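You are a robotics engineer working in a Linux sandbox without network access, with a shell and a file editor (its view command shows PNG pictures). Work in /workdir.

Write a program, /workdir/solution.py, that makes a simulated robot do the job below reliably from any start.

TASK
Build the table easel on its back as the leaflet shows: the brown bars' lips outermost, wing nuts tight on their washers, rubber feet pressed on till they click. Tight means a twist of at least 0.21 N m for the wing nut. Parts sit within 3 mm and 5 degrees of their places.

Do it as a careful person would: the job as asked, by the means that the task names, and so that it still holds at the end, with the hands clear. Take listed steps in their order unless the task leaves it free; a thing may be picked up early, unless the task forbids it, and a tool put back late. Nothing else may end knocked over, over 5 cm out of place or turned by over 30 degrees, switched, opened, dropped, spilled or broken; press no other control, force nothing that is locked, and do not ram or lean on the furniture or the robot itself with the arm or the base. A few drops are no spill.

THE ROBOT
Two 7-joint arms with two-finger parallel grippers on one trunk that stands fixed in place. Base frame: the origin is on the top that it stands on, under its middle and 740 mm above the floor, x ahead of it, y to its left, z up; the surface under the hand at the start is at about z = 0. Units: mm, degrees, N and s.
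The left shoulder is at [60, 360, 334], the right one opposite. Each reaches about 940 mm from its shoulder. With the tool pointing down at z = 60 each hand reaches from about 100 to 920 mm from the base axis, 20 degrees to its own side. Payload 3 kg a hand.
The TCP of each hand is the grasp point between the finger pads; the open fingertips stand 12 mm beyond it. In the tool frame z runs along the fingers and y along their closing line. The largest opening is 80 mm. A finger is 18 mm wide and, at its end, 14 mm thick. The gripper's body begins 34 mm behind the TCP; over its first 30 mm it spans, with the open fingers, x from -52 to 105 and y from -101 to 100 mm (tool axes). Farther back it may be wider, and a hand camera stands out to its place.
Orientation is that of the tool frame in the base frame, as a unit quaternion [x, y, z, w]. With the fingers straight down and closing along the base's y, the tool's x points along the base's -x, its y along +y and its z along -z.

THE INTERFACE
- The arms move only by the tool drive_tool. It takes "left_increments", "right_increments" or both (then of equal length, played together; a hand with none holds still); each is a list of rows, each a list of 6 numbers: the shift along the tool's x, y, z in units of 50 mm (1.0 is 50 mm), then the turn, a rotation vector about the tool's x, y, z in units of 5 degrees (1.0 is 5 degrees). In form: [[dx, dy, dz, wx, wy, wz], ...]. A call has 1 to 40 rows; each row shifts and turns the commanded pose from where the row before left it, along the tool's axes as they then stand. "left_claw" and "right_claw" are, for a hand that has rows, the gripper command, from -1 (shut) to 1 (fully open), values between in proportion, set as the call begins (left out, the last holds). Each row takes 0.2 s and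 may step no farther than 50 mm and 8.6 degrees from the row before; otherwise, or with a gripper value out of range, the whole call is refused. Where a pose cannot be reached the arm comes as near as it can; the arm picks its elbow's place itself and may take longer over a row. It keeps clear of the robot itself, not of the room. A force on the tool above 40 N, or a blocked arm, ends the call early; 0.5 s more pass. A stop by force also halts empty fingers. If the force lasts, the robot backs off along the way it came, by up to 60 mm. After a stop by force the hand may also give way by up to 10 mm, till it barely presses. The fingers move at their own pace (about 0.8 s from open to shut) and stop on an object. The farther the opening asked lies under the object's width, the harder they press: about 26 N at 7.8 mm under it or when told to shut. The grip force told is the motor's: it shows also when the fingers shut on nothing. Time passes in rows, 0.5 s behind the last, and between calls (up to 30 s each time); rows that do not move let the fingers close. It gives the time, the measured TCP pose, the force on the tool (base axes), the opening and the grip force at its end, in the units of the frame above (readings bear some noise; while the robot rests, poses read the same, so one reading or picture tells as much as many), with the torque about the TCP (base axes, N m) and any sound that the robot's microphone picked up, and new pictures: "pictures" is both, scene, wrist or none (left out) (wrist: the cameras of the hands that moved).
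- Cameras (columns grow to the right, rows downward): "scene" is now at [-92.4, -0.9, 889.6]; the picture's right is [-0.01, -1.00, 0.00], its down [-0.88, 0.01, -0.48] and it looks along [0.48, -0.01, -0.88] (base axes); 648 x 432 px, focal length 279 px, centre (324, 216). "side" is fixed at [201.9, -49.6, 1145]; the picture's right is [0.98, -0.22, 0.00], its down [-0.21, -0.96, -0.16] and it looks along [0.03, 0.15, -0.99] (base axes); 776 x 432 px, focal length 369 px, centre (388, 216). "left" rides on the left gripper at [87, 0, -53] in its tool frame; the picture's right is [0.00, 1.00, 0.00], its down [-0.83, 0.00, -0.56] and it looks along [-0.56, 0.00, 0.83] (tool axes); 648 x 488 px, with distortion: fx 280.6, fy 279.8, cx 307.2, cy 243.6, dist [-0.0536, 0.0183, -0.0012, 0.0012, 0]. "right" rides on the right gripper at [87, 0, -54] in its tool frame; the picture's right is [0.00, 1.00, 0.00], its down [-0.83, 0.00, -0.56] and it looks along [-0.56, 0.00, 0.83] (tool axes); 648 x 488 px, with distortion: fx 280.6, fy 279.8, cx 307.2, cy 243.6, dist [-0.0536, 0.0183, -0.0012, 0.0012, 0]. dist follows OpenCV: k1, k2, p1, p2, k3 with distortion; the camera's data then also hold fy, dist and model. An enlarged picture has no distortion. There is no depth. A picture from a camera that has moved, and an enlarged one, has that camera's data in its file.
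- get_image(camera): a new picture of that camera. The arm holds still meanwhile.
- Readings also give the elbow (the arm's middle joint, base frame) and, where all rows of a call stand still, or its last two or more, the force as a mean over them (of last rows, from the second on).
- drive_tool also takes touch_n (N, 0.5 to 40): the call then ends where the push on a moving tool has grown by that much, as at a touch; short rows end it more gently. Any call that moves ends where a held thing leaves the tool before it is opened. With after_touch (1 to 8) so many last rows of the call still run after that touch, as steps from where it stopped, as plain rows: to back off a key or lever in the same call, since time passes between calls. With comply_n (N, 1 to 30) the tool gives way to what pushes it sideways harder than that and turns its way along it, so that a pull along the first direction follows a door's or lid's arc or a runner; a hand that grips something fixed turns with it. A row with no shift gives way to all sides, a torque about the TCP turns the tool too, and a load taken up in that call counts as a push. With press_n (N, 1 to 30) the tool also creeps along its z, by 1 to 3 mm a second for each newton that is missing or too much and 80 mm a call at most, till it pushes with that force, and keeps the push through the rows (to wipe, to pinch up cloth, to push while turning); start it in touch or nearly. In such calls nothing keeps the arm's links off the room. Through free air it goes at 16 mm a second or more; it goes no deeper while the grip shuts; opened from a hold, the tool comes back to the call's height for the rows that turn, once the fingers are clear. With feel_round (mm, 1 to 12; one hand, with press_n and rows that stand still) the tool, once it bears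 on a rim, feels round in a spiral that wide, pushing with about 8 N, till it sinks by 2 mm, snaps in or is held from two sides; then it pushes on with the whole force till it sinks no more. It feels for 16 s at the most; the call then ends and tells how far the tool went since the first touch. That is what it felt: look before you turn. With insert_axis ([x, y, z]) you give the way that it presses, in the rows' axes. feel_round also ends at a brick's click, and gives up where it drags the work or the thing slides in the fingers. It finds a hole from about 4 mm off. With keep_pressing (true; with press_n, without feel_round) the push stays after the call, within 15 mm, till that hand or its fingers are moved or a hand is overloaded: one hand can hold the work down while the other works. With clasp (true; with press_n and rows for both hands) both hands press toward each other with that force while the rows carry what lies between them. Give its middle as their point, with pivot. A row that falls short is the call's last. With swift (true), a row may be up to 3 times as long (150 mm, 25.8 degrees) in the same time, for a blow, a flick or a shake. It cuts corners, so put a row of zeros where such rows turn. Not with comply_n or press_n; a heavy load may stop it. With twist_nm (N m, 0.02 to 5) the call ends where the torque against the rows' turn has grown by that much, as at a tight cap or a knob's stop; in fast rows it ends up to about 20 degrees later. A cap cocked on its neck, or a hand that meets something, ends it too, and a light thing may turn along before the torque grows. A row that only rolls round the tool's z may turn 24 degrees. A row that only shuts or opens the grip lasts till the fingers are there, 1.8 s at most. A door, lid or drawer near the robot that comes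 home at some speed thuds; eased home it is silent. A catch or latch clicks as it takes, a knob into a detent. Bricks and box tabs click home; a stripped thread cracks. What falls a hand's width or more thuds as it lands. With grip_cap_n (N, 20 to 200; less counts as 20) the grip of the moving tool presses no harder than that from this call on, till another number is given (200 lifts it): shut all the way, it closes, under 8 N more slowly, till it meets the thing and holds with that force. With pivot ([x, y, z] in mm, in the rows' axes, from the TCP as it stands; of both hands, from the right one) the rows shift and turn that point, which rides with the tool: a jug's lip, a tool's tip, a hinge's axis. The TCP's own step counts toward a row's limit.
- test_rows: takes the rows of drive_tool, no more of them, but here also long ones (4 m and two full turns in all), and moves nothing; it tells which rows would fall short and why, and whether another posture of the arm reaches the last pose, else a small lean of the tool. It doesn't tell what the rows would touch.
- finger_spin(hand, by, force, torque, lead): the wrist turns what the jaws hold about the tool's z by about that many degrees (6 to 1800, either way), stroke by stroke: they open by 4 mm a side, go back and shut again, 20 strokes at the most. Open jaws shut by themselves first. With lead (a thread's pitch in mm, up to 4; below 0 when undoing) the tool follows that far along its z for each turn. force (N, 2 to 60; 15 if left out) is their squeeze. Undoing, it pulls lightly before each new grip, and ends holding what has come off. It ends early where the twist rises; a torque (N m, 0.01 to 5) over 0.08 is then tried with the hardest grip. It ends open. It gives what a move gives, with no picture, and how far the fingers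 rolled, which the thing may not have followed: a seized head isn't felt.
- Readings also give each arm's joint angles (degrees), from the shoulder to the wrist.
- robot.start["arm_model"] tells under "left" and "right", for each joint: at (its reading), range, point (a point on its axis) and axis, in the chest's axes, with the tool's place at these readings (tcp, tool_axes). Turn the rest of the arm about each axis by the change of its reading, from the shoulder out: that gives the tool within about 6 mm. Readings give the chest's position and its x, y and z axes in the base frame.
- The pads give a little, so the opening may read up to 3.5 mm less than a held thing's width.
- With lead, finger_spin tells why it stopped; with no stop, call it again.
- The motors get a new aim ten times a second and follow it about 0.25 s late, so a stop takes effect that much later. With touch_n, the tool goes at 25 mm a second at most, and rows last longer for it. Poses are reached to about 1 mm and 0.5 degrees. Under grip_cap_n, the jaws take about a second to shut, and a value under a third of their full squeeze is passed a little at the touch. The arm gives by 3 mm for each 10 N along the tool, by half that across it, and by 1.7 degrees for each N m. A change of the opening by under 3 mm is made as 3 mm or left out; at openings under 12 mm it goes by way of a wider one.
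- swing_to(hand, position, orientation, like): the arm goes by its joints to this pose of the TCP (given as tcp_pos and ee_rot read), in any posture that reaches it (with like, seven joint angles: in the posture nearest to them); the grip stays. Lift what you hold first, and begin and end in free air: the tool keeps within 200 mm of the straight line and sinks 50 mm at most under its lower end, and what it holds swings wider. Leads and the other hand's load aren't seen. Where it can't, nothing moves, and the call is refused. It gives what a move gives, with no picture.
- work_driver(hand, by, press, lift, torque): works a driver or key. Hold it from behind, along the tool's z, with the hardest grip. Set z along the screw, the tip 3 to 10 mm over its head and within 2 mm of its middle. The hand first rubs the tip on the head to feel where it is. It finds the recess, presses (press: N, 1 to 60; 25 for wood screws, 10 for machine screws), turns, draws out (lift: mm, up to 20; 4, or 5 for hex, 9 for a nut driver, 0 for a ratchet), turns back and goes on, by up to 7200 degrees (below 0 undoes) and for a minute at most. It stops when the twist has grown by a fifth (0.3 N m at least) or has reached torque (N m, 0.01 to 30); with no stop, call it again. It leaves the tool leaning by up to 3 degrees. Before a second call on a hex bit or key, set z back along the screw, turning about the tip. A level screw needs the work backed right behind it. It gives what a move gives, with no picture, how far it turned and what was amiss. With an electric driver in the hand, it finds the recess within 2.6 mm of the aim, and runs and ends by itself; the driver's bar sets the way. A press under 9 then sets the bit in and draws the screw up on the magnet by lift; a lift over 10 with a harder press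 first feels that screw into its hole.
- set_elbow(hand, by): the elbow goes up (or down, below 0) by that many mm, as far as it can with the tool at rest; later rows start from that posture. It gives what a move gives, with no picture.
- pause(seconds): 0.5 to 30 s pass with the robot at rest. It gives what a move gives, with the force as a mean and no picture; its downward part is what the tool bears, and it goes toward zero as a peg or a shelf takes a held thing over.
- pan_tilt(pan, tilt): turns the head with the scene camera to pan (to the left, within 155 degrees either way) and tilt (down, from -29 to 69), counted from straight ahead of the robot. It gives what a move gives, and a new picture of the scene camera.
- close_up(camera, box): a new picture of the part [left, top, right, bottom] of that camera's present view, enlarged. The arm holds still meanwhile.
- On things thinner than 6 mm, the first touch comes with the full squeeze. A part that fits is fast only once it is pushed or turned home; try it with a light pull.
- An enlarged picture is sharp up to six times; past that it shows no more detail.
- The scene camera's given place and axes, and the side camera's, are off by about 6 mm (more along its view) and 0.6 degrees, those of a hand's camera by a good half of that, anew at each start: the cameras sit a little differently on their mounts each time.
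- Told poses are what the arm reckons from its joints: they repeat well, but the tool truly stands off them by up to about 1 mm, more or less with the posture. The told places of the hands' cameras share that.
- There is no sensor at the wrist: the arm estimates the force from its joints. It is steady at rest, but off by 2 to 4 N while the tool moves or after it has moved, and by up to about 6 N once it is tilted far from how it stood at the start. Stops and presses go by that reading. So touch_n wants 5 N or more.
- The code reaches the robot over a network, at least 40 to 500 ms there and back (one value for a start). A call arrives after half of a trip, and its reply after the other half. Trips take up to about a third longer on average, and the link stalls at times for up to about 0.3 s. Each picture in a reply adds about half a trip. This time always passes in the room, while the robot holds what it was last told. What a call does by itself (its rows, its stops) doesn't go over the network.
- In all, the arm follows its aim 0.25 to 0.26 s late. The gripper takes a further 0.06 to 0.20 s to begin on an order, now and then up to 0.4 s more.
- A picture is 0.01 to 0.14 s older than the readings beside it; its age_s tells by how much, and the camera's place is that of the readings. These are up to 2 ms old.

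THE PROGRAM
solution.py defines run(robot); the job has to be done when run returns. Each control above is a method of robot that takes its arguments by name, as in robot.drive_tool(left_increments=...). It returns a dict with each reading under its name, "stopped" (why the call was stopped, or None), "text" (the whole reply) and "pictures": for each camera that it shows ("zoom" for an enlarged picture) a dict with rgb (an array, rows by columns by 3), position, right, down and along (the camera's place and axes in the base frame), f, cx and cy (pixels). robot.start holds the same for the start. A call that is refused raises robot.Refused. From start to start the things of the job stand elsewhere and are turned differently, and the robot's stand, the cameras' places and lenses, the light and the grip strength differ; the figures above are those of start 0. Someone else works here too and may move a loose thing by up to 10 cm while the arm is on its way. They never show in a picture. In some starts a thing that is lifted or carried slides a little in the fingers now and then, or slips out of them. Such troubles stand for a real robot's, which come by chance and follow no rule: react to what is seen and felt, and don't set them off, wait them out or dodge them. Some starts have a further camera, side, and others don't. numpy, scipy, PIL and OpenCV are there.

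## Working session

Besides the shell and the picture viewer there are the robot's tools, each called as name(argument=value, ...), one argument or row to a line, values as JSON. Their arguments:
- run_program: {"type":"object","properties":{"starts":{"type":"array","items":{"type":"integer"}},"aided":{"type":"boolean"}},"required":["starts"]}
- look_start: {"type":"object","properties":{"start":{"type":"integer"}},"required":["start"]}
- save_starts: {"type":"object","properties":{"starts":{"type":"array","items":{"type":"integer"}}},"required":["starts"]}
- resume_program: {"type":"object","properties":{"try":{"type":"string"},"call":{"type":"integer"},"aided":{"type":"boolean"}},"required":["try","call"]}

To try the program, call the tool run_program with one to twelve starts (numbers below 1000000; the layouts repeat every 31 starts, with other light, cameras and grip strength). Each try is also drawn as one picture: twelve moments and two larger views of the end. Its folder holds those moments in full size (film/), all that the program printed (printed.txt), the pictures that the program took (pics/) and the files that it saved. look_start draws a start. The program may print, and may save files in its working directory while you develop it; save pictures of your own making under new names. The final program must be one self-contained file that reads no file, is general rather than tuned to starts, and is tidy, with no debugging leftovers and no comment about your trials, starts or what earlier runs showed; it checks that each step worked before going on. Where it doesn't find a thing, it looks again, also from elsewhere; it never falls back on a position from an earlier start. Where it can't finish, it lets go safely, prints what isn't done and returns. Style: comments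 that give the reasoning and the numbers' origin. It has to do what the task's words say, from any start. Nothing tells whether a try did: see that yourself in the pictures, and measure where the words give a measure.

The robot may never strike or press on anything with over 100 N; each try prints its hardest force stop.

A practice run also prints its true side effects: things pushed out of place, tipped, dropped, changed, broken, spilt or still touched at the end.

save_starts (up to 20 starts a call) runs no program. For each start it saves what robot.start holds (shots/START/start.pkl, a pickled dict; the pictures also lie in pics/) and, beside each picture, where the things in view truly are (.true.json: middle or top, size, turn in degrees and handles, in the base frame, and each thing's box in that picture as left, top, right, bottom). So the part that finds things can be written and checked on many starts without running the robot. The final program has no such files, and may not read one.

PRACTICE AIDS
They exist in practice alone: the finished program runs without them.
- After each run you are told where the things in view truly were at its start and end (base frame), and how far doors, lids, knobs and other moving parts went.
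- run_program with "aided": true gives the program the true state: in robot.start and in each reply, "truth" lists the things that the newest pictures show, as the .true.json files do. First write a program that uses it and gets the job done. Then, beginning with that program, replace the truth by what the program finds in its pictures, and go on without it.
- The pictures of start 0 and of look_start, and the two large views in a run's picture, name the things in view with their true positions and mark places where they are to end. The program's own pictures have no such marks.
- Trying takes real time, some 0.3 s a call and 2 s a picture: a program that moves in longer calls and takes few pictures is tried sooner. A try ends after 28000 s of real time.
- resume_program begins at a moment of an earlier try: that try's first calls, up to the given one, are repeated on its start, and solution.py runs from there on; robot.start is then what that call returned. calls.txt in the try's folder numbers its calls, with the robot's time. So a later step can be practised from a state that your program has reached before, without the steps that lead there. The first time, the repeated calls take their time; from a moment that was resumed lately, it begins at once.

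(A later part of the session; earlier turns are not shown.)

```bash
cd /workdir && cat src/h_grasp.py
```

```text
# ---------------------------------------------------------------- grasps

# held is the part's pose in the tool frame; width is the opening that the fingers should stop at.
# Only a firm grasp places the part in the fingers well enough to fit it.
Grasp = namedtuple("Grasp", "tool held opening width cost firm")
# Close to the table the hand can tilt this far before its camera or its body touches.
TILT_RANGE = (-36, 55)
TILTS = (0, 20, -20, 36, -36, 54)
# Where each piece of wood may be taken, along its x and nearest to its balance first, and its width there.
WOOD_GRIPS = {"frame": ((0, -25, 25), 22), "mast": ((20, 60, -20, 100, -60), 20), "leg": ((0, -35, 35, -70, 70), 18),
              "ledge": ((0, 30, -30, 62, -62), 24), "bar": ((0, 20, -20), 24)}


def tip_depth(tilt):
    """How far the fingertips' lowest corner is under the TCP."""
    return 12 * np.cos(np.radians(tilt)) + 9 * abs(np.sin(np.radians(tilt)))


def pinch(point, tips, yaw, tilt):
    """The tool over point, with the fingertips' lowest corner at the height tips.

    Past a tilt of 37 degrees that corner would lie ahead of the point, so the tool stands back.
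    """
    back = max(0, 12 * np.sin(np.radians(tilt)) - 9 * np.cos(np.radians(tilt)))
    return flat(*point[:2], tips + tip_depth(tilt), yaw) @ down((-back, 0, 0), 0, tilt)


def squared_to(T, tool):
    """The pose of a round part, turned about its own axis so that its y lies along the closing line."""
    return T @ turn("z", heading(T[:3, :3].T @ tool[:3, 1]) - 90)


def pinches(part):
    """(tool, the part's pose, width, cost) for each way to take a part as it lies."""
    T, floor = part.T, carry(part.T, part.shape.corners)[:, 2].min()
    if part.kind in WOOD:
        spots, width = WOOD_GRIPS[part.kind]
        for (rank, x), yaw, tilt in itertools.product(enumerate(spots), () if part.rolled else (0, 180), TILTS):
            yield T @ pinch((x, 0), 2, yaw, tilt), T, width, 0.4 * rank + (tilt / 22) ** 2
    elif part.kind == "washer":
        # The fingers close along the row of perches, and reach 3 mm under the washer if there is room.
        perched = floor > BOARD_TOP + 4
        for yaw, tilt in itertools.product(range(0, 360, 30), (0, 12, -12, 24, -24, 36, -36) if perched else (0,)):
            tool = pinch(part.middle, floor - (3 + abs(tilt) / 12) * perched, heading(T[:, 0]) + yaw, tilt)
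            yield tool, squared_to(T, tool), 17, 2 * abs(np.cos(np.radians(yaw))) * perched + abs(tilt) / 8
    elif part.kind == "nut" and abs(T[2, 1]) < 0.55:
        # By the boss, with the wings between the pads.
        boss = carry(T, (0, 0, NUT_BOSS / 2))
        for side, tilt in itertools.product((90, -90), TILTS):
            tool = pinch(boss, max(boss[2] - 2, floor + 1), heading(T[:, 1]) + side, tilt)
            yield tool, T, 12, np.degrees(np.arccos(np.clip(-tool[:3, 2] @ T[:3, 2], -1, 1))) / 10
    elif part.kind == "nut":
        # A nut on its side is taken by the wings' tips, with the fingers square to the wings.
        for tilt in (-28, -36, -20):
            yield pinch(carry(T, (0, 0, 13)), floor, heading(T[:, 2]), tilt), T, 31, abs(tilt + 28) / 8
    elif 45 < lean(T) < 135:
        # A lying foot: the pads stay 4 mm behind its mouth, so as to stay off the leg's shoulder.
        for tilt in TILTS:
            ahead = 9 * np.cos(np.radians(tilt)) + 12 * max(np.sin(np.radians(tilt)), 0)
            tool = pinch(carry(T, (0, 0, 4 + ahead)), floor + 2, heading(-T[:, 2]), tilt)
            yield tool, squared_to(T, tool), 16, abs(tilt - 30) / 20
    else:
        # A standing foot is taken with the hand tilted fully one way, so that it lies level at full tilt the other way.
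        for yaw, tilt in itertools.product(range(0, 360, 30), TILTS):
            tool = pinch(part.middle, floor + 4.5, yaw, tilt)
            yield tool, squared_to(T, tool), 16, abs(tilt) / 40


def makeshifts(part):
    """As pinches, for a part in a cramped place or on its side: holds that will do to bring it out into the open."""
    T, shape = part.T, part.shape
    if part.kind in STICKS:
        holds = [(shape.middle + (share * (shape.radius - 12), 0, 0), yaw, 2, 2 * abs(share))
                 for share in np.linspace(-1, 1, 9) for yaw in (0, 180)]
        holds += [((0, 8, 0), yaw, PLY + 2, 1) for yaw in (90, 270) if part.kind == "bar" and not part.rolled]     # by its lip's ends
    elif part.kind in ("nut", "foot"):
        # From any side; a part that stands may also be taken high up, with the fingertips over the board's edge.
        holds = [(shape.middle, yaw, lift, (yaw % 90 > 0) + lift / 10)
                 for yaw in range(0, 360, 15) for lift in (1, BOARD_TOP + 2)[:1 + (abs(T[2, 2]) > 0.95)]]
    else:
        holds = []
    for point, yaw, lift, cost in holds:
        way = flat(*carry(T, point)[:2], 0, heading(T[:, 0 if abs(T[2, 0]) < 0.5 else 1]) + yaw)
        slab = carry(inv(way) @ T, shape.cloud)
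        slab = slab[abs(slab[:, 0]) < 9.5]              # what comes between the pads
        tips = slab[:, 2].min() + lift
        across = slab[slab[:, 2] > tips + 2, 1]
        width = round(np.ptp(across)) if len(across) else 0
        # The hand can also stand aside, and draw the part in with one finger.
        for side, tilt in itertools.product((0, 1, -1) if width > (8 if lift < 3 else 16) else (), TILTS):
            aside = side * (70 - width) // 2
            tool = pinch(carry(way, (0, (across.min() + across.max()) / 2 + aside, 0)), tips, heading(way[:, 0]), tilt)
            yield tool, shift(*aside * way[:3, 1]) @ T, width + 2 * abs(aside), cost + abs(tilt) / 25 + 3 * abs(side)


def grasps(part, space, firm=True):
    """The ways to take a part that there is room for, plainest first; with the fingers well open if they can be."""
    found = []
    for tool, T, width, cost in (pinches if firm else makeshifts)(part):
        room = next((room for room in (16, 9) if width + room <= 80 and space.takes(raised(tool, 1), width + room)), None)
        if room:
            found.append(Grasp(tool, inv(tool) @ T, width + room, width, cost + (16 - room) / 5, firm))
    return sorted(found, key=lambda grasp: grasp.cost)


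@lru_cache(None)
def sample_loads(kind):
    """How a part that lies in its plain way will sit in the hand, to plan for steps ahead."""
    if kind is None:
        return [None]
    part = Part(kind, SHAPES[kind], shift(z=PERCH_TOP * (kind == "washer")))
    tilts = (-36, 54) if kind == "foot" else (0, 0) if kind in WOOD else (0,)
    found = grasps(part, Space())
    return [part.at([grasp.held for grasp in found if abs(grasp.tool[2, 0] - np.sin(np.radians(tilt))) < 0.01][index * (tilt == 0)])
            for index, tilt in enumerate(tilts)]


def landing(load, T):
    """The tool's pose that sets its load down as at T, as nearly as the hand can tilt; None if the load would topple."""
    wanted = T @ inv(load.T)
    yaw = heading(wanted[:, 1]) + 90
    along = flat(0, 0, 0, yaw)[:3, 0]
    tilt = np.clip(np.degrees(np.arctan2(wanted[:3, 2] @ along, -wanted[2, 2])), *TILT_RANGE)
    tool = down((0, 0, 0), yaw, tilt)
    part = load.at(tool @ load.T)
    # A nut rights itself from 47 degrees, where its weight passes over the boss's rim.
    if norm(untwist(inv(T) @ part.T)[3:]) > (40 if load.kind == "nut" else 12):
        return None
    lowest = min(carry(part.T, part.shape.corners)[:, 2].min(), -tip_depth(tilt))
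    return shift(*(load.at(T).middle - part.middle)[:2], -lowest) @ tool


Pick = namedtuple("Pick", "part grasp plan cost")


class Handler:
    """Takes parts up and sets them down, with whichever hand can."""

    def __init__(self, link, bench):
        self.arms, self.bench = link.arms, bench
        self.tries = 0          # how often the step in hand has failed

    def whim(self):
        """A random addition to a plan's cost, so that what keeps failing is tried in other ways."""
        return CHANCE.random() * 1.5 * self.tries

    def picks(self, part, useful=lambda hand, load: True, space=None, firm=True):
        """The picks that there is room for and that an arm can reach, plainest first."""
        space = space or self.bench.space()
        hands = sorted(HANDS, key=lambda hand: norm(SHOULDER[hand] - part.middle))
        for slack, grasp, hand in itertools.product((0,) if firm else (0, 4, 8, 12, 16), grasps(part, space, firm), hands):
            # From the hover the camera sees the part past the fingertips; a lowered camera needs more height.
            tool = grasp.tool
            ways = [[raised(tool, 100 if part.kind in WOOD or tool[2, 0] < -0.1 else 52), tool]]
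            # Close to its own base an arm has no room to hover, and comes in from farther out.
            outside = shift(*70 * outward(hand, tool)) @ raised(tool, 100)
            if not firm and space.takes(raised(outside, -50), grasp.opening):
                ways.append([outside, raised(tool, 56), tool])
            if useful(hand, part.at(grasp.held)):
                plan = next(filter(None, (space.plan(hand, poses, slack=slack) for poses in ways)), None)
                if plan:
                    yield Pick(part, grasp, plan, grasp.cost + plan.cost + slack / 2)

    def close_on(self, arm, tool, least, most):
        """Lower the open fingers to tool and shut them on something of a width in that range."""
        # Where the fingertips have to go right down to the table, they feel for it.
        skim = carry(tool, hand_points(0))[:, 2].min() < 0.8
        arm.sink(raised(tool, -4 * skim), 7, 4)
        if arm.pose[2, 3] > tool[2, 3] + 2.5:
            raise Trouble("something was in the fingers' way", tool[:3, 3])
        if skim:
            arm.aim = arm.pose
            arm.rise(0.5)
        arm.grip(0)
        note("grip", arm.opening, least, most, (arm.pose - tool)[:3, 3])  #DBG
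        if not least < arm.opening < most:
            raise Trouble("the fingers did not close on the part as they should", tool[:3, 3])

    def take(self, pick):
        """Carry out a pick; gives the arm, with the part lifted."""
        def unlike(grasp):
            return norm(untwist(inv(pick.grasp.tool) @ grasp.tool)) + abs(grasp.opening - pick.grasp.opening) / 4

        part, arm = pick.part, self.arms[pick.plan.hand]
        arm.travel(self.bench.space(), pick.plan)
        arm.grip(pick.grasp.opening)
        self.bench.locate(arm, part)
        grasp = min(grasps(part, self.bench.space(), pick.grasp.firm), key=unlike, default=None)
        if not grasp or unlike(grasp) > 20:
            raise Trouble(f"the {part.kind} lies otherwise than it seemed")
        bend = [raised(grasp.tool, 56)] * (len(pick.plan.poses) > 2)
        arm.go(*bend, raised(grasp.tool, 30), opening=grasp.opening)
        self.close_on(arm, grasp.tool, grasp.width - 3.5 if grasp.firm else 2, grasp.width + 3.5)
        # The fingers centre and square the part; only the tool's misses along x and z remain.
        miss = (inv(arm.pose) @ grasp.tool)[:3, 3]
        arm.load = part.at(shift(miss[0], 0, miss[2]) @ grasp.held)
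        if part.kind in WOOD:
            # Wood that someone has moved along its length since the last look fills the fingers just the same.
            held, support = arm.measure_load(arm.look(carry(arm.pose, (30, 0, 0)), 300), (10, 3, 1, 1, 1.5, 2), (5, 3, 1.5, 0.8))
            if support < 0.45:
                arm.load = None
                raise Trouble(f"the {part.kind} does not sit in the fingers as it should", part.middle)
            arm.load.T = held
        self.bench.parts.remove(part)
        away = bend + pick.plan.poses[:1] if bend else [at_least(arm.aim, LOW)]
        arm.go(*[raised(arm.aim, by) for by in (6, 13, 22)], *away, step=20)
        return arm

    def hold(self, frame, plan):
        """Grip one of the easel's sticks at the plan's last pose, and stay there."""
        arm, grip = self.arms[plan.hand], inv(frame.T) @ plan.poses[-1]
        arm.travel(self.bench.space(), plan)
        arm.grip(34)
        self.bench.locate(arm, frame)
        arm.go(raised(frame.T @ grip, 30))
        self.close_on(arm, frame.T @ grip, 15, 22)
        arm.anchored = True
        return arm

    def drop_plan(self, space, hand, load, T):
        tool = landing(load, T)
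        if tool is not None and space.takes(raised(tool, 1), 50):
            return space.plan(hand, [at_least(raised(tool, 40), LOW), tool])
        return None

    def set_down(self, arm, plan, T):
        """Lower an arm's load till it touches, let go, and look how it has come to lie."""
        arm.travel(self.bench.space(), plan)
        tool, part = plan.poses[-1], arm.load.at(T)
        arm.go(raised(tool, 36))
        # A load that hangs askew touches early; some more push brings it level, or at least no harm.
        if arm.sink(raised(tool, 6), 7):
            arm.sink(tool, 10, 2)
        else:
            arm.sink(raised(tool, -4), 6, 1.7)
        note("set down", part.kind, (arm.pose - tool)[:3, 3])  #DBG
        arm.aim = arm.pose
        arm.let_go()
        self.bench.parts.append(part)
        arm.go(at_least(raised(arm.aim, 40), LOW + 20), step=15)
        self.bench.measure(arm, part)

    def free_poses(self, part, near, rests=None):
        """Poses on the mat with room for a part and the fingers round it, nearest to a point first."""
        space = self.bench.space(part)
        rests = [part.shape.resting(rest) for rest in rests or [np.eye(4)] + [turn("y", 87), turn("y", -87)] * (part.kind == "foot")]
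        ring = np.vstack([carry(rests[0], part.shape.cloud) * (1, 1, 0) + step for step in lathe([(28, 0)], sides=8)])
        spots = np.array(list(itertools.product(range(210, 470, 40), range(-800, 600, 40)))) + CHANCE.uniform(-20, 20, 2)
        for spot_xy, yaw in itertools.product(spots[norm(spots - near[:2]).argsort()], range(0, 360, 45)):
            T = flat(*spot_xy, 0, yaw)
            if self.bench.on_table(carry(T, ring)) and space.headroom(T, ring)[0] >= 0:
                yield from (T @ rest for rest in rests)

    def move(self, part, poses, wanted=lambda T: True):
        """Move a part to the first of these poses that is wanted and that a hand can bring it to. Tells whether it did."""
        def lands(_, load):
            return any(landing(load, T) is not None for T in poses[:3])

        space, poses = self.bench.space(part), list(itertools.islice(poses, 600))
        picks = list(itertools.islice(self.picks(part, lands), 10)) or list(itertools.islice(self.picks(part, lands, firm=False), 10))
        picks.sort(key=lambda pick: pick.cost + self.whim())
        for T in poses if picks else ():
            plans = ((pick, self.drop_plan(space, pick.plan.hand, part.at(pick.grasp.held), T)) for pick in picks)
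            pick, plan = next(((pick, plan) for pick, plan in plans if plan), (None, None))
            if plan and wanted(T):
                note("move", part.kind, pick.plan.hand, T[:3, 3], heading(T[:, 0]), "" if pick.grasp.firm else "makeshift %d/%d slack %d" % (pick.grasp.width, np.degrees(np.arcsin(pick.grasp.tool[2, 0])), pick.plan.slack))  #DBG
                arm = self.take(pick)
                self.set_down(arm, self.drop_plan(space, arm.hand, arm.load, T) or plan, T)
                return True
        return False

    def put_aside(self, arm):
        """Set down whatever an arm carries, at the nearest free spot: in its plain way, or else as it is held."""
        space = self.bench.space()
        for rests in (None, *[[rest] for rest in RESTS[arm.load.kind][1:]], [turn("x", roll_of(arm.aim @ arm.load.T))]):
            for T in itertools.islice(self.free_poses(arm.load, arm.aim[:3, 3], rests), 400):
                plan = self.drop_plan(space, arm.hand, arm.load, T)
                if plan:
                    return self.set_down(arm, plan, T)
        raise Trouble("there was no room to set a part down")

    def sweep_plan(self, part):
        """A plan to tip a stick that lies on its side back on its broad side, with the inside of one open finger."""
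        space, corners = self.bench.space(part), carry(part.T, part.shape.corners)
        along = flat(0, 0, 0, heading(part.T[:, 0]))
        push = along[:3, 1] * np.sign(roll_of(part.T))
        if space.headroom([shift(*by * push) @ part.T for by in (0, 15, 30)], part.shape.cloud).min() < -1:
            return None
        # The lip of a bar that lies on its outer side would swing up against a finger in the middle.
        clear = {"ledge": 56, "bar": 23}.get(part.kind, 0) * (roll_of(part.T) < 0)
        behind = ((part.middle - corners) @ push).max()
        for x, yaw, tilt, hand in itertools.product(CHANCE.permutation([clear, -clear]), (0, 180), TILTS[:3], HANDS):
            point = part.middle + x * along[:3, 0] + (36 - behind) * push
            start = pinch(point, corners[:, 2].max() - 4, heading(along[:, 0]) + yaw, tilt)
            end = shift(*(2 * behind + 12) * push) @ start
            plan = space.takes(start, 80) and space.takes(end, 80) and space.plan(hand, [raised(start, 90), start, end, raised(end, 70)], 1)
            if plan:
                return plan
        return None

    def topple(self, part):
        """Tip a stick over, if there is room to. Tells whether there was."""
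        plan = self.sweep_plan(part)
        if plan:
            arm, before = self.arms[plan.hand], part.middle
            note("move", "topple " + part.kind, plan.hand, part.middle, roll_of(part.T))  #DBG
            arm.travel(self.bench.space(), plan)
            arm.grip(80)
            self.bench.locate(arm, part)
            _, start, end, above = (shift(*part.middle - before) @ T for T in plan.poses)
            arm.go(raised(start, 25))
            if arm.sink(start, 7) or arm.sink(end, 8):
                raise Trouble("something was in the fingers' way", part.middle)
            arm.go(above, step=15)
            self.bench.search(part.middle)
        return bool(plan)
```

```bash
cd /workdir && cat src/i_steps.py
```

```text
# ---------------------------------------------------------------- the leaflet's steps

# The easel's pose, the room without the easel, and the room with it.
Site = namedtuple("Site", "F loose space")
Way = namedtuple("Way", "plan holder")      # the working hand's plan, and that of the hand that holds the easel
LEGS = [flat(*(a + b) / 2, FRAME_TOP, heading(b - a)) for a, b in zip(STUDS[:2], STUDS[2:])]
NUT_SEAT = BAR_TOP + WASHER_THICK
NUT_START = STUD_TOP - 4.4                  # a nut sinks this far before the thread begins


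def plainest(plans):
    """The first plan in a plain posture, or else the least awkward one."""
    best = None
    for plan in filter(None, plans):
        best = min(best or plan, plan, key=lambda plan: plan.cost)
        if best.cost < 1:
            break
    return best


def with_holder(site, plan, spots):
    """The Way in which the other hand grips the easel at one of these spots while plan is carried out; or None."""
    hand = OTHER[plan.hand]
    found = []
    for tilt, spot_pose, yaw in itertools.product(TILTS, spots, (0, 180)):
        tool = site.F @ spot_pose @ pinch((0, 0), -1, yaw, tilt)
        holder = site.space.takes(tool, 34) and site.space.plan(hand, [raised(tool, 56), tool], beside=plan.path[-1])
        if holder:
            # The arms' true postures stray from the planned ones, so room between them counts for much.
            apart = arms_apart(plan.hand, plan.path, holder.path[-1])
            if apart > 54:
                found.append(holder._replace(cost=holder.cost + max(0, 90 - apart) / 25, mate=plan.path))
                if found[-1].cost < 1:
                    break
    holder = plainest(found)
    return holder and Way(plan._replace(mate=holder.path[-1:]), holder)


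class Lay:
    """Lay a stick or a bar over its two pins."""
    stage = "wood"
    SLIDES = [(x, 0, z, 0, pitch, 0) for pitch in (0, 3, -3, 7, -7, 12, -12) for x in (0, 6, -6) for z in (0, 3)]

    def __init__(self, name, kind, place):
        self.name, self.kind, self.place = name, kind, place
        self.drop = (DOWEL_TOP if kind == "mast" else STUD_TOP) - place[2, 3]
        self.hover = STUD_TOP + 22 - place[2, 3]
        self.adds = {name: list(zip(SHAPES[kind].at(place), SHAPES[kind].inks))}

    def suits(self, load):
        return True

    def way(self, site, hand, load):
        T = site.F @ self.place
        tool = T @ inv(load.T)
        if site.loose.headroom(T, load.shape.cloud)[0] > 3 and site.space.takes(tool, 38):
            plan = site.space.plan(hand, [raised(tool, self.hover), tool])
            return plan and Way(plan, None)
        return None

    def carry_out(self, job, way):
        arm, frame = job.arms[way.plan.hand], job.frame
        arm.travel(job.bench.space(), way.plan)
        # A hole clears its pin by 0.55 mm, and the pin's chamfer adds 1 mm; later tries are nudged by as much.
        for nudge in ((0, 0), (0, 0), (1.3, 0), (-1.3, 0), (0, 1.3), (0, -1.3)):
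            view = arm.look(carry(arm.pose, (30, 0, 0)), 300)
            held, support = arm.measure_load(view, (10, 3, 1, 1, 1.5, 2), (3, 1.5, 0.8, 0.5), self.SLIDES)
            if support < 0.4:
                raise Trouble(f"the {self.name} has slid too far in the fingers")
            arm.load.T = held
            view.hide(arm.load)
            job.bench.locate(arm, frame, view)
            tool = frame.T @ self.place @ shift(*nudge) @ inv(arm.load.T)
            arm.go(raised(tool, self.hover - 8))
            arm.centre(raised(tool, self.drop + 2.5))
            arm.sink(raised(arm.aim, -self.drop - 6), 6, 3)
            note("left to go", arm.pose[2, 3] - tool[2, 3])  #DBG
            if arm.pose[2, 3] < tool[2, 3] + 2.2:
                break
            arm.go(raised(tool, self.hover), step=10)
        else:
            raise Trouble(f"the {self.name} would not go over its pins")
        load, arm.aim = arm.load, arm.pose
        arm.let_go()
        arm.go(raised(tool, 85), step=20)
        place = frame.T @ self.place
        view = arm.look(carry(place, load.shape.middle), load.shape.radius + 15)
        T, support = fit(view, load.shape, place, np.array([1.5, 1.5, 1, 0.5, 1, 1]), (3, 1.5, 0.8), place[:3, :3])
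        off = norm(carry(T, load.shape.corners) - carry(place, load.shape.corners)).max()
        note("laid", self.name, untwist(inv(place) @ T), "%.1f %.2f" % (off, support))  #DBG
        tag(view, "laid", kind=self.kind, T0=place, T1=T, score=support)  #DBG
        if support < 0.4 or off > 5:
            job.bench.parts.append(load.at(T))
            raise Trouble(f"the {self.name} did not stay in its place")


def sight_stud(job, arm, stud):
    """Where a stud's axis meets the table, from a close look."""
    for _ in range(2):
        T = shift(*carry(job.frame.T, (*stud, 0)))
        view = arm.look(T[:3, 3] + (0, 0, 45), 14)
        S, support = fit(view, SHAPES["stud"], T, np.array([10, 10, 0, 0, 0, 0.0]), (3, 2, 1, 0.6))
        note("stud", (S - T)[:2, 3], "%.2f" % support)  #DBG
        tag(view, "stud", kind="stud", T0=T, T1=S, score=support)  #DBG
        if support > 0.6:
            return S[:3, 3]
        job.bench.locate(arm, job.frame)
    return carry(job.frame.T, (*stud, 0))


class Fitting:
    """What the steps with a small part have in common."""
    SLIDES = [(x, 0, z, 0, pitch, 0) for pitch in (0, 15, -15) for x in (0, 2.7, -2.7) for z in (0, 2.7)]
    GIVE = {"washer": (3, 1, 0.7, 2, 5, 0), "nut": (3, 1, 0.7, 2, 5, 10), "foot": (0.7, 1, 3, 2, 5, 0)}

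    def slid(self, arm):
        """Look at the part in the fingers; tells whether it has slid, and if so takes that down."""
        view = arm.look(carry(arm.pose @ arm.load.T, arm.load.shape.middle), arm.load.shape.radius + 8)
        held, support = arm.measure_load(view, self.GIVE[self.kind], (2, 1, 0.6), self.SLIDES)
        # What the pick told is surer than this slanting view: its error is that of the next sighting, and cancels.
        change = untwist(inv(arm.load.T) @ held)
        slid = support > 0.45 and (norm(change[:3]) > 2 or norm(change[3:5]) > 7)
        if slid:
            arm.load.T = held
        return slid

    def arrive(self, job, arm, way):
        """Carry the part to where the way begins. Gives that way, or a new one if the part has slid."""
        arm.travel(job.bench.space(), way.plan)
        if self.slid(arm):
            way = self.way(job.site(), arm.hand, arm.load)
            if not way:
                raise Trouble(f"the {self.name} has slid too far in the fingers")
            arm.travel(job.bench.space(), way.plan)
        return way


class Thread(Fitting):
    """Put a washer or a nut on its stud."""

    def __init__(self, kind, index):
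        self.name, self.kind, self.stud = f"{kind} {index + 1}", kind, STUDS[index]
        self.stage = "washers" if kind == "washer" else self.name
        self.rest = BAR_TOP if kind == "washer" else NUT_START
        radius, height = (9, WASHER_THICK) if kind == "washer" else (16.5, 18)
        self.adds = {self.name: [(lathe([(radius, self.rest), (radius, self.rest + height)], shift(*self.stud), 12), None)]}
        self.yaw = 0.0          # how the part was put on, against the frame

    def suits(self, load):
        """Whether the part can stand upright with the hand tilted by no more than 60 degrees."""
        return load.T[2, 2] < -0.5

    def deepest(self, space, tool):
        """How far the tool can go down from where the part is level with the stud's tip, and still open its fingers."""
        return min(STUD_TOP - self.rest, *(space.headroom(tool, hand_points(opening))[0] - 1 for opening in (18, 28)))

    def way(self, site, hand, load):
        def plan(yaw):
            tool = site.F @ flat(*self.stud, STUD_TOP, yaw) @ inv(load.T)
            deep = self.deepest(site.space, tool)
            return deep > 4 and site.space.plan(hand, [raised(tool, 44), raised(tool, -deep)])

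        # Fingers that close across the bar are farthest from its lip.
        best = self.suits(load) and plainest(plan(yaw) for yaw in (90, 270, 60, 120, 240, 300, 30, 150, 210, 330, 0, 180))
        return best and Way(best, None)

    def put_on(self, job, arm):
        """Lower the part over its stud; tells whether it went on."""
        top = sight_stud(job, arm, self.stud) + (0, 0, STUD_TOP)
        tool = flat(*top, heading((arm.aim @ arm.load.T)[:, 0])) @ inv(arm.load.T)
        deep = max(self.deepest(job.site().space, tool), 4)

        def depth():
            return tool[2, 3] - arm.pose[2, 3]

        arm.go(raised(tool, 12))
        arm.centre(raised(tool, 2.5))
        arm.sink(raised(arm.aim, -deep - 5), 7, 1.5)
        note("depth", depth(), deep)  #DBG
        if 1.3 < depth() < 0.6 * deep:      # past the chamfer, and only rubbing
            arm.sink(raised(arm.aim, depth() - deep - 3), 7, 1.5)
            note("depth", depth(), deep)  #DBG
        if depth() < 0.6 * deep:
            arm.aim = arm.pose
            arm.feel_in((0, 0, -1))
            note("felt", (tool - arm.pose)[:3, 3])  #DBG
        arm.aim = arm.pose
        # A washer that has tipped in the fingers goes down just as far, but beside its stud.
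        return depth() > 0.6 * deep and not (self.kind == "washer" and self.slid(arm))

    def carry_out(self, job, way):
        arm = job.arms[way.plan.hand]
        for _ in range(4):
            self.arrive(job, arm, way)
            if self.put_on(job, arm):
                break
            arm.go(raised(arm.aim, 44), step=8)
            way = self.way(job.site(), arm.hand, arm.load)
            if not way:
                raise Trouble(f"the {self.name} has slid too far in the fingers")
        else:
            raise Trouble(f"the {self.name} would not go over its stud")
        released = arm.pose @ arm.load.T
        self.yaw = heading(released[:, 0]) - heading(job.frame.T[:, 0])
        arm.let_go(9)
        arm.go(raised(arm.aim, 46), step=12)
        if self.sight(arm, flat(*released[:2, 3], self.rest, heading(released[:, 0]))) is None:
            job.bench.locate(arm, job.frame)
            if self.sight(arm, job.frame.T @ flat(*self.stud, self.rest, self.yaw)) is None:
                raise Trouble(f"the {self.name} is not on its stud", released[:3, 3])

    def sight(self, arm, place):
        """The part's pose on its stud, if it is seen near that place."""
        view = arm.look(place[:3, 3] + (0, 0, 5), 24)
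        if self.kind == "washer":
            view.hiders += SHAPES["stud"].at(shift(*place[:2, 3]))
        T, best = None, 0.5
        for yaw in range(0, 180, 20 if self.kind == "nut" else 180):
            give = np.array([3, 3, 1.5, 0, 0, 20.0 * (self.kind == "nut")])
            found, support = fit(view, SHAPES[self.kind], place @ turn("z", yaw), give, (3, 2, 1, 0.6))
            if support > best:
                T, best = found, support
            if best > 0.8:
                break
        note("on stud", self.name, untwist(inv(place) @ T) if T is not None else None, "%.2f" % best)  #DBG
        tag(view, "on stud", kind=self.kind, T0=place, T1=T, score=best)  #DBG
        return T


class Tighten:
    """Run a nut down by half turns and tighten it, while the other hand holds the far end of the easel."""
    kind = None
    GRIP = 14           # the TCP over the nut's underside: the pads have the boss, and the wings between them

    def __init__(self, nut):
        self.name, self.stage, self.nut, self.stud = f"tightening {nut.name}", nut.stage, nut, nut.stud
        self.spots = [shift(150, 0, FRAME_TOP)] if self.stud[0] < 0 else [leg @ shift(-126) for leg in LEGS]
        self.adds = {nut.name: [(lathe([(16.5, NUT_SEAT), (16.5, NUT_SEAT + 18)], shift(*self.stud), 12), None)]}
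        self.bottom = NUT_START

    def strokes(self, site, hand, beside=None):
        """Plans for a half turn clockwise and the way back above the wings, from the middle of the wrist's range outward."""
        point = carry(site.F, (*self.stud, NUT_SEAT + self.GRIP))
        middle = heading(point - SHOULDER[hand]) + 180 + ZERO[hand][6]
        for yaw in middle + 90 + np.array([0, 30, -30, 55, -55]):
            poses = [down(point, yaw - turned) for turned in (0, 90, 180)]
            back = [raised(T, 36) for T in poses[::-1]]
            if site.loose.headroom(between(*poses[:2], 9, 15) + between(*poses[1:], 9, 15), hand_points(20)).min() > 0:
                plan = site.space.plan(hand, [back[-1], *poses, *back], 2, beside)
                if plan:
                    yield plan

    def way(self, site, hand, _):
        ways = (with_holder(site, plan, self.spots) for plan in itertools.islice(self.strokes(site, hand), 3))
        return next(filter(None, ways), None)

    def sight(self, job, arm):
        """The nut's pose on its stud."""
        for _ in range(2):
            T = self.nut.sight(arm, job.frame.T @ flat(*self.stud, self.bottom, self.nut.yaw))
            if T is not None:
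                return T
            job.bench.locate(arm, job.frame)
        raise Trouble(f"the {self.nut.name} was not made out on its stud")

    def regrip(self, arm, start, back):
        """Let go of the nut, roll back by this angle above its wings, and come down at start."""
        above = at_least(arm.aim, start[2, 3] + 26)
        arm.go(*[above @ turn("z", back * share) for share in (0, 0.5, 1)], raised(start, 22), step=14, angle=23, opening=19, wait=3)
        arm.sink(start, 7, 5)
        if arm.pose[2, 3] > start[2, 3] + 3:
            raise Trouble("the fingers came down on a nut's wing")

    def run_down(self, job, arm, first):
        """Turn the nut by strokes that begin at the heading first. Tells whether it came tight."""
        def rolled():
            return wrap(first - heading(arm.aim[:, 0]) - 90) + 90

        nut, stops = self.sight(job, arm), 0
        wings = first - heading(nut[:, 0])
        # From its start the nut has 6 mm to go at a pitch of 1 mm, which makes twelve strokes.
        for _ in range(24):
            if not stops or wings > 160:
                wings = (wings + 20) % 180 - 20     # the wings are alike, so either will do
                self.regrip(arm, down((*nut[:2, 3], self.bottom + self.GRIP), first - wings), wings - rolled())
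                pressed = raised(arm.aim, -1.5)     # that presses with 4 N, and follows the thread
            else:
                pressed = arm.aim
            angle = max(180 - wings, 35)
            stopped = arm.go(*[pressed @ turn("z", angle * share) for share in (0, 0.5, 1)],
                             angle=23, opening=0, wait=2, twist_nm=0.5)
            note("stroke", round(wings), round(rolled()), stopped, "opening %.1f torque %.2f z %.1f" % (arm.opening, arm.read("wrist_torque")[2], arm.pose[2, 3]))  #DBG
            self.bottom = max(self.bottom - (rolled() - wings) / 360, NUT_SEAT)
            self.nut.yaw, wings = heading(arm.aim[:, 0]) - heading(job.frame.T[:, 0]), rolled()
            # The told torque strays by 0.2 N m, so 0.5 N m, three times running, is safely over the 0.21 N m asked for.
            stops = stops + 1 if stopped else 0
            if stops == 3:
                return True
        return False

    def carry_out(self, job, way):
        holder = job.hold(job.frame, way.holder)
        arm = holder.other
        plan = max(self.strokes(job.site(), arm.hand, holder.q), default=None,
                   key=lambda plan: min(arms_apart(arm.hand, plan.path, holder.q), 90) / 25 - plan.cost)
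        if not plan:
            raise Trouble("there was no room to turn a nut")
        arm.travel(job.bench.space(), plan)
        arm.grip(19)
        tight = self.run_down(job, arm, heading(plan.poses[0][:, 0]))
        arm.go(raised(arm.aim, 36), step=15, opening=19, wait=3)
        seated = self.sight(job, arm)[2, 3] < NUT_SEAT + 3
        holder.let_go()
        holder.go(raised(holder.aim, 56), step=20)
        if not (tight and seated):
            raise Trouble(f"the {self.nut.name} did not come tight on its washer")


class Press(Fitting):
    """Press a foot on its peg, while the other hand holds that leg."""
    kind = "foot"
    RUN = PEG_ROOT - PEG_TIP + 10       # the push starts 10 mm before the peg

    def __init__(self, index):
        self.name = self.stage = f"foot {index + 1}"
        self.leg = LEGS[index]
        self.place = self.leg @ shift(PEG_ROOT, 0, PLY / 2) @ turn("y", -90)
        self.adds = {self.name: [(SHAPES["foot"].at(self.place)[0], None)]}

    def seated(self, F, load):
        return min((F @ self.place @ turn("z", flip) @ inv(load.T) for flip in (0, 180)), key=lambda tool: tool[2, 2])

    def suits(self, load):
        """Whether the foot can lie level with the hand tilted by no more than 60 degrees."""
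        return self.seated(np.eye(4), load)[2, 2] < -0.5

    def way(self, site, hand, load):
        tool, along = self.seated(site.F, load), (site.F @ self.leg)[:3, 0]
        start, end = shift(*-self.RUN * along) @ tool, shift(*10 * along) @ tool
        if self.suits(load) and site.space.takes(tool, 30) and site.space.takes(start, 30):
            plan = site.space.plan(hand, [raised(start, 60), start, end])
            # With its camera lowered the hand sees the peg badly, so the other tilt is the better one.
            plan = plan and plan._replace(cost=plan.cost + 2 * (tool[2, 0] < 0))
            return plan and with_holder(site, plan, [self.leg @ shift(x) for x in (40, 15, 55)])
        return None

    def carry_out(self, job, way):
        arm, frame = job.arms[way.plan.hand], job.frame
        way = self.arrive(job, arm, way)
        arm.anchored = True
        holder = job.hold(frame, way.holder)
        leg = frame.T @ self.leg
        along = leg[:3, 0]
        start = shift(*-self.RUN * along) @ self.seated(frame.T, arm.load)
        arm.go(raised(start, 25), step=15)
        if arm.sink(start, 7):
            raise Trouble("something was in the fingers' way", start[:3, 3])
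        view = arm.look(carry(leg, (PEG_ROOT, 0, 6)), 35)
        T, support = fit(view, SHAPES["leg"], leg, np.array([3, 3, 0, 0, 0, 0.0]), (3, 2, 1, 0.6))
        note("peg", untwist(inv(leg) @ T), "%.2f" % support)  #DBG
        tag(view, "peg", kind="leg", T0=leg, T1=T, score=support)  #DBG
        tool = shift(*(T - leg)[:3, 3] * (support > 0.4)) @ self.seated(frame.T, arm.load)
        arm.centre(shift(*(7 - self.RUN) * along) @ tool, along)
        clicked = self.push(arm, tool, along)
        if clicked:
            arm.let_go()
        arm.go(shift(*-self.RUN * along) @ tool, step=8)
        arm.anchored = False
        holder.let_go()
        for hand in (holder, arm):
            hand.go(raised(hand.aim, 60), step=20)
        if not clicked:
            raise Trouble(f"the {self.name} did not click")

    @staticmethod
    def push(arm, tool, along):
        """Push the foot over the peg and home; tells whether it clicked."""
        def short():
            return (tool - arm.pose)[:3, 3] @ along

        arm.sink(shift(*14 * along) @ arm.aim, 6, 2)
        note("short", short())  #DBG
        if short() > 8:
            arm.aim = arm.pose
            arm.feel_in(along)
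            note("felt", short())  #DBG
            if short() > 8:
                return False
        # The push grows by about 5 N a step; such fits take 24 N at the most.
        before = arm.read("force")
        for _ in range(16):
            if "heard" in arm.link.reading["text"] or (before - arm.read("force")) @ along > 30:
                break
            arm.go(shift(*2.5 * along) @ arm.aim, step=1.3)
            note("push", round(short(), 1), (before - arm.read("force")) @ along, "heard" in arm.link.reading["text"])  #DBG
        clicked, arm.aim = "heard" in arm.link.reading["text"], arm.pose
        return clicked


NUTS = [Thread("nut", index) for index in range(4)]
STEPS = [Lay("mast", "mast", shift(z=FRAME_TOP)), Lay("first leg", "leg", LEGS[0]), Lay("second leg", "leg", LEGS[1]),
         # A bar's lip is on its +y side, and has to face away from the frame's middle.
         Lay("ledge", "ledge", flat(*DOWELS[0], FRAME_TOP + PLY, 90)), Lay("top bar", "bar", flat(*DOWELS[1], FRAME_TOP + PLY, -90)),
         *[Thread("washer", index) for index in range(4)], *[step for nut in NUTS for step in (nut, Tighten(nut))], Press(0), Press(1)]


@lru_cache(None)
def easel(done):
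    """The easel's shape once so many steps are done."""
    pieces = {"frame": list(zip(SHAPES["frame"].solids, SHAPES["frame"].inks))}
    for step in STEPS[:done]:
        pieces.update(step.adds)
    return Shape([solid for piece in pieces.values() for solid in piece])
```

```bash
cd /workdir && cat src/j_job.py dry.py
```

```text
# ---------------------------------------------------------------- the job

def label(hand, load):
    """A key that is the same where a part sits alike in the same hand."""
    return hand, None if load is None else (load.T.round(1) + 0.0).tobytes()


def plain_offers(kind):
    """As Job.offers, for a part that has first been set down where it is easily taken."""
    return [list(itertools.product(HANDS, sample_loads(kind)))]


class Job(Handler):
    def __init__(self, robot):
        link = Link(robot)
        super().__init__(link, Bench(link))
        self.done = 0           # how many of the steps are

    def find(self, kind):
        """The loose parts of a kind, the surest first; if none is known, the whole table is looked over again."""
        if not self.bench.of_kind(kind):
            self.bench.survey()
        parts = self.bench.of_kind(kind)
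        if not parts:
            raise Trouble(f"no {kind} is to be seen")
        return [part for part in parts if part.sure] or sorted(parts, key=lambda part: -part.score)

    @property
    def frame(self):
        return self.find("frame")[0]

    def site(self, index=None, F=None, without=()):
        """The room as it will be at a step, with the easel at F."""
        index, F = self.done if index is None else index, self.frame.T if F is None else F
        used_up = {step.kind for step in STEPS[self.done:index + 1]} - {step.kind for step in STEPS[index + 1:]}
        loose = self.bench.space(*without, *[part for part in self.bench.parts if part.kind in used_up | {"frame"}])
        return Site(F, loose, loose.plus(easel(index).at(F)))

    def offers(self, kind):
        """For each loose part of a kind, the plainest ways in which it can sit in a hand, as (hand, load)."""
        step, space, found = next(step for step in STEPS if step.kind == kind), self.bench.space(self.frame), []
        for part in self.find(kind) if self.bench.of_kind(kind) else ():
            picks = {}
            for pick in self.picks(part, lambda hand, load: step.suits(load) and label(hand, load) not in picks, space):
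                picks[label(pick.plan.hand, part.at(pick.grasp.held))] = pick
                if len(picks) == 5:
                    break
            found.append([(pick.plan.hand, part.at(pick.grasp.held)) for pick in picks.values()
                          if pick.cost < min(pick.cost for pick in picks.values()) + 2.5] or plain_offers(kind)[0])
        return found or plain_offers(kind)

    def lasts(self, F, most, limit, offers, quorum):
        """How many of the coming steps, up to most, can be done with the easel at F and no more awkwardly than limit.

        quorum is all or any: with which of the parts that are on offer a step has to be possible.
        """
        def able(hand, load):
            if label(hand, load) not in known:
                way = step.way(site, hand, load)
                known[label(hand, load)] = way and max(plan.cost for plan in way if plan) < limit
            return known[label(hand, load)]

        for count, step in enumerate(STEPS[self.done:self.done + most]):
            site, known = self.site(self.done + count, F), {}
            if not quorum(any(itertools.starmap(able, offer)) for offer in offers(step.kind)):
                return count
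        return most

    def workplaces(self):
        """Free poses for the easel, from the middle of the strip that both arms reach outward."""
        space, shape, yaw_now = self.bench.space(self.frame), easel(self.done), heading(self.frame.T[:, 0])
        outline = np.vstack([shape.cloud[::3] * (1, 1, 0) + step for step in lathe([(12, 0)], sides=4)])
        spots = sorted(itertools.product(range(200, 480, 25), range(-600, 440, 40), range(0, 360, 30)),
                       key=lambda s: abs(s[0] - 305) / 60 + abs(s[1]) / 100 + abs(wrap(s[2] - yaw_now)) / 200)
        # The finished easel must leave room for a hand at each small part that still has to be taken up.
        middle = shift(350)
        finished = Space().plus(easel(len(STEPS)).at(middle), 6)
        tools = [[pick.grasp.tool for pick in itertools.islice(self.picks(part, space=space), 8)]
                 for part in self.bench.parts if part.kind in ("washer", "nut", "foot")]
        for x, y, yaw in spots:
            T = flat(x, y, 0, yaw)
            if (space.headroom(T, outline)[0] >= 0 and self.bench.on_table(carry(T, outline))
                    and all(any(finished.takes(middle @ inv(T) @ raised(tool, 1), 30) for tool in some) for some in tools if some)):
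                yield T

    def make_room(self, stuck):
        """Move the easel, if the work is stuck or cannot go on where it lies, to where the most steps can be done."""
        step, left, now = STEPS[self.done], len(STEPS) - self.done, self.frame.T
        stage = sum(other.stage == step.stage for other in STEPS[self.done:])
        # Before a stage begins all of it should be possible; later the next step will do.
        wanted = stage if STEPS[self.done - 1].stage != step.stage else 1
        offers = lru_cache(None)(self.offers)
        here = self.lasts(now, wanted, 5, offers, all if step.kind == "washer" else any)
        if here == wanted and not stuck:
            return
        least = 0 if stuck else here
        for limit, *terms in ((2.5, offers, all), (4.5, offers, any), (MOST_AWKWARD, offers, any), (MOST_AWKWARD, plain_offers, any)):
            places, best = [], least
            for F in itertools.islice(self.workplaces(), 400):
                count = self.lasts(F, left, limit, *terms) if norm(untwist(inv(now) @ F)) > 25 else 0
                if count > max(best - 2, least):
                    # It will be set down a few mm off, and that must not matter.
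                    for off in (4, -4):
                        count = self.lasts(shift(off, off) @ F, count, limit + 1, *terms)
                    places += [(count, F)] * (count > least)
                    best = max(best, count)
                if best >= min(left, stage + 6) or sum(count >= stage for count, _ in places) > 5:
                    break
            if self.move(self.frame, [F for _, F in sorted(places, key=lambda place: -place[0])]) or here:
                return
        raise Trouble("no place was found for the easel")

    def deliveries(self, step, part):
        """(pick, way) for the picks after which the same hand can do the step."""
        site, ways = self.site(without=[part]), {}

        def way(hand, load):
            if label(hand, load) not in ways:
                ways[label(hand, load)] = step.way(site, hand, load)
            return ways[label(hand, load)]

        return ((pick, way(pick.plan.hand, part.at(pick.grasp.held))) for pick in self.picks(part, way))

    def improve(self, step, part, goal):
        """Bring a part that cannot be used as it lies one move nearer to that. Tells whether it did."""
        near = (goal + part.middle) / 2 + (80, 0, 0)
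        if part.rolled:
            return self.topple(part) or self.move(part, self.free_poses(part, near, [turn("x", roll_of(part.T))]),
                                                  lambda T: self.sweep_plan(part.at(T)))
        if self.move(part, self.free_poses(part, near), lambda T: any(self.deliveries(step, part.at(T)))):
            return True
        # One that lies on its side in a cramped place first has to come out of there as it lies.
        return lean(part.T) > 30 and self.move(part, self.free_poses(part, near, [part.T]), lambda T: any(self.picks(part.at(T))))

    def uncover(self, part):
        """Move a loose neighbour that keeps the hands off a part. Tells whether there was one."""
        for other in sorted(self.bench.parts, key=lambda other: norm(other.middle - part.middle)):
            if (other is not part and other.kind not in ("frame", "board") and other.sure
                    and norm(other.middle - part.middle) < other.shape.radius + part.shape.radius + 60
                    and any(self.picks(part, space=self.bench.space(other), firm=False))):
                spots = self.free_poses(other, other.middle, [other.T] if lean(other.T) > 30 else None)
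                if self.move(other, (T for T in spots if norm(T[:3, 3] - part.middle) > other.shape.radius + part.shape.radius + 90)):
                    return True
        return False

    def fetch(self, step):
        """Take up a part for the step, and give the way to do it. A part that lies badly is first set down better."""
        for _ in range(5):
            goal = carry(self.frame.T, np.mean(next(iter(step.adds.values()))[0][0], 0))
            parts = sorted(self.find(step.kind), key=lambda part: norm(part.middle - goal))
            for part in parts:
                options = list(itertools.islice(self.deliveries(step, part), 4))
                if options:
                    pick, way = min(options, key=lambda o: o[0].cost + o[1].plan.cost + self.whim())
                    note("fetch", step.name, pick.plan.hand, part.middle, "costs %.1f %.1f %.1f" % (pick.grasp.cost, pick.plan.cost, way.plan.cost))  #DBG
                    self.take(pick)
                    return way
            if not any(self.improve(step, part, goal) for part in parts):
                free = self.bench.space(self.frame)
                if any(any(self.picks(part, space=free, firm=firm)) for part in parts for firm in (True, False)):
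                    self.make_room(True)
                elif not any(map(self.uncover, parts)):
                    break
        raise Trouble(f"no {step.kind} could be reached", parts[0].middle)

    def recover(self, trouble):
        """Get both hands up, look again where things may have changed, and set down what the hands carry."""
        for arm in self.arms.values():
            arm.aim, arm.anchored = arm.pose, False
            if arm.load is None and arm.aim[2, 3] < LOW:
                arm.let_go(8)
            with suppress(Trouble):     # as far as it gets will do
                arm.go(at_least(arm.aim, LOW + 14), step=10)
        if trouble.point is not None:
            self.bench.search(trouble.point)
        for arm in self.arms.values():
            if arm.load is not None:
                self.put_aside(arm)

    def do(self, step):
        self.make_room(self.tries == 4)     # a step that has failed so often is tried in another place
        if step.kind:
            way = self.fetch(step)
        else:
            ways = [step.way(self.site(), hand, None) for hand in HANDS]
            way = min(filter(None, ways), key=lambda way: way.plan.cost + way.holder.cost + self.whim(), default=None)
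            if not way:
                raise Trouble("there was no room to turn a nut")
        step.carry_out(self, way)
        self.done += 1
        if step.kind:
            self.bench.kit[step.kind] -= 1
        self.frame.shape = self.bench.shapes["frame"] = easel(self.done)

    def build(self):
        """Do the steps in order. Each gets eight tries; gives the trouble that stopped the work, if one did."""
        trouble = None
        while self.done < len(STEPS) and self.tries < 8:
            try:
                if trouble:
                    self.recover(trouble)
                if self.bench.table is None:
                    self.bench.survey()
                note("STEP", STEPS[self.done].name)  #DBG
                self.do(STEPS[self.done])
                trouble, self.tries = None, 0
            except Trouble as caught:
                note("TROUBLE", caught)  #DBG
                trouble, self.tries = caught, self.tries + 1
        return trouble

    def stand_back(self):
        for action in (lambda: self.recover(Trouble("")), *[lambda a=arm: a.park(self.bench.space()) for arm in self.arms.values()]):
            try:
                action()
            except Trouble as trouble:
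                print(f"While standing back, {trouble}.")


def run(robot):
    job = Job(robot)
    trouble = job.build()
    job.stand_back()
    if trouble:
        print(f"Stopped because {trouble}. Not done:", ", ".join(step.name for step in STEPS[job.done:]))
    else:
        print("The easel is built.")
    note("RESULT", job.done, len(STEPS), trouble)  #DBG
import dbg,sys,lay,traceback
from dbg import *
EV=[]
def nt(*a,level=1):
    if a[0] in('fetch','move','TROUBLE'): EV.append(a)
dbg.note=nt
class Fake:
    class Refused(Exception): pass
    def __init__(s):
        s.q={h:parked_posture(h) for h in HANDS}; s.o={h:80. for h in HANDS}; s.start=s.reply(); s.start['pictures']={h:None for h in HANDS}; s.n=dict(rows=0,swing=0)
    def reply(s,text=''):
        r=dict(stopped=None,text=text)
        for h in HANDS:
            T=link_frames(h,s.q[h])[0,7]; r.update({h+'_tcp_pos':T[:3,3],h+'_ee_rot':Rotation.from_matrix(T[:3,:3]).as_quat(),h+'_joint angles':(s.q[h]-ZERO[h])*SIGN[h],h+'_opening':s.o[h]})
        return r
    def pause(s,**k): return s.reply()
    def drive_tool(s,**k):
        h='left' if 'left_increments' in k else 'right'; T=link_frames(h,s.q[h])[0,7]; P=[]
        for r in k[h+'_increments']: T=T@twist(np.array(r)*(50,50,50,5,5,5)); P.append(T)
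        p=glide(h,s.q[h],P+[T,T]); s.n['rows']+=len(P)
        if h+'_claw' in k: s.o[h]=max((k[h+'_claw']+1)*40,15)
        if ((p[-1]<RANGE[:,0])|(p[-1]>RANGE[:,1])).any():
            EV.append(('TROUBLE','limit %s %s'%(s.q[h].round(),p[-2].round()))); q=s.q[h]
            for B in P:
                Q=solve_arm(h,B)
                if not len(Q) or abs(Q-q).max(1).min()>40: s.q[h]=q; return s.reply('out of reach')
                q=Q[abs(Q-q).max(1).argmin()]
            p=[q]
        s.q[h]=p[-1]; return s.reply()
    def swing_to(s,hand,like,**k): s.q[hand]=np.array(like)*SIGN[hand]+ZERO[hand]; s.n['swing']+=1; return s.reply()
Bench.locate=lambda *a: None
Bench.measure=lambda *a: None
Arm.look=lambda *a: None
Arm.measure_load=lambda s,*a: (s.load.T,1.0)
Bench.search=lambda *a: None
def close_on(self,arm,tool,*a): arm.go(tool); arm.grip(0)
Handler.close_on=close_on
def simple(self,job,way):
    arm=job.arms[way.plan.hand]
    if isinstance(self,Tighten):
        h=job.hold(job.frame,way.holder); plan=next(iter(self.strokes(job.site(),arm.hand,h.q)),None)
        if not plan: raise Trouble('no room to turn')
        arm.travel(job.bench.space(),plan); arm.go(*plan.poses[1:]); h.let_go(); h.rise(56); EV.append(('fetch','T',arm.hand,0,'%.1f %.1f'%(plan.cost,way.holder.cost))); return
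    arm.travel(job.bench.space(),way.plan)
    if way.holder: arm.anchored=True; h=job.hold(job.frame,way.holder)
    arm.go(*way.plan.poses[1:]); arm.let_go(); arm.rise(55)
    if way.holder: h.let_go(); h.rise(56)
for c in (Lay,Thread,Tighten,Press): c.carry_out=simple
def surveyed(i):
    for f in sorted(glob.glob('runs/*/views.pkl'),reverse=True):
        if int(f.split('start')[1].split('/')[0])%31==i and int(f[5:8])>=28:
            e=pickle.load(open(f,'rb'))['extra']
            if e:
                H=e['heights']; old=int(f[5:8])<34
                if old: H=H*(1-footprint(ROBOT_FEET,12)); e['tall'][0]=e['tall'][0]+(0,0,0,15)
                return [Part(k,SHAPES[k],T,sc) for k,T,sc in e['parts']],Space(H.repeat(4,0).repeat(4,1),e['tall']).plus(ROBOT_FEET),e['table'].repeat(4,0).repeat(4,1)
def setup(i):
    r=Fake(); job=Job(r); s=surveyed(i)
    job.bench.parts,job.bench.room,job.bench.table=s or (*scene(i),np.ones(MAP_SIZE,np.uint8)); job.bench.survey=lambda: None
    return r,job
def scene(i):
    tr=lay.truth(i); parts=[]; tall=[np.array([(-1,0,0,710.)])]
    for t in tr:
        k=t['name'].split()[-1]; c=np.array(t['centre']); yaw=t['yaw']
        if k=='leaflet': tall.append(ConvexHull(carry(flat(*c[:2],0,yaw+90 if np.cos(np.radians(yaw+90))>0 else yaw-90)@shift(-96.5),TENT)).equations)
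        if k not in KIND: continue
        r=np.eye(4)
        if k=='nut' and t['tilt']>30: r=RESTS[k][1 if t['tilt']>80 else 2]
        if k=='foot' and t['tilt']>30: r=RESTS[k][1]
        if k=='leg': yaw-=0
        z={'washer':17,'board':0}.get(k,9 if k in('nut','foot') and c[2]>15 else 0)
        parts.append(Part(k,SHAPES[k],flat(*c[:2],z,yaw+180*(k=='ledge'))@SHAPES[k].resting(r)))
    W=[p for p in parts if p.kind=='washer']; parts=[p for p in parts if p.kind!='board']
    if len(W)<4: W=[Part('washer',SHAPES['washer'],flat(242,y,17,90)) for y in(-92,-144,-196,-248)]; parts=[p for p in parts if p.kind!='washer']+W; EV.append(('madeup',))
    m=np.mean([w.T[:3,3] for w in W],0); parts.append(Part('board',SHAPES['board'],flat(*m[:2],0,heading(W[0].T[:,0])+180)@shift(0,48)))
    for k,n in(('nut',4),('foot',2)):
        for j in range(n-sum(p.kind==k for p in parts)): parts.append(Part(k,SHAPES[k],flat(420+40*j,m[1]-200-50*(k=='nut'),0))); EV.append(('madeup',))
    if len(tall)==1: tall.append(ConvexHull(carry(flat(485,max([m[1]+250]+[p.middle[1]+270 for p in parts if p.middle[0]>440 and p.kind in('nut','bar','foot','ledge') and p.middle[1]<m[1]+250])),TENT)).equations)
    my=[p for p in parts if p.kind=='mast'][0].middle[1]
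    room=Space(None,tall).plus([np.array(block(215,320,my+45,my+200,0,22))]+[lathe([(75,0),(75,60)],shift(45,y)) for y in(360,-360)])
    return parts,room
if __name__=='__main__':
  for i in map(int,sys.argv[1:]):
    EV.clear(); t0=time.time(); r,job=setup(i)
    try: tr=job.build(); job.stand_back()
    except Exception: tr=' '.join(traceback.format_exc().splitlines()[-3:])
    print(i,'done',job.done,tr,'cpu %.0f'%(time.time()-t0),r.n,' '.join({'fetch':lambda a:a[2][0]+('' if max(map(float,a[4].replace("costs","").split()[-2:]))<4 else "!"),'move':lambda a:'[%s %s %d,%d,%d%s]'%(a[1],a[2][0],*a[3][:2],a[4],' '+a[5] if len(a)>5 and a[5] else ''),'TROUBLE':lambda a:'<%s>'%a[1],'madeup':lambda a:'?'}[a[0]](a) for a in EV),flush=True)
```

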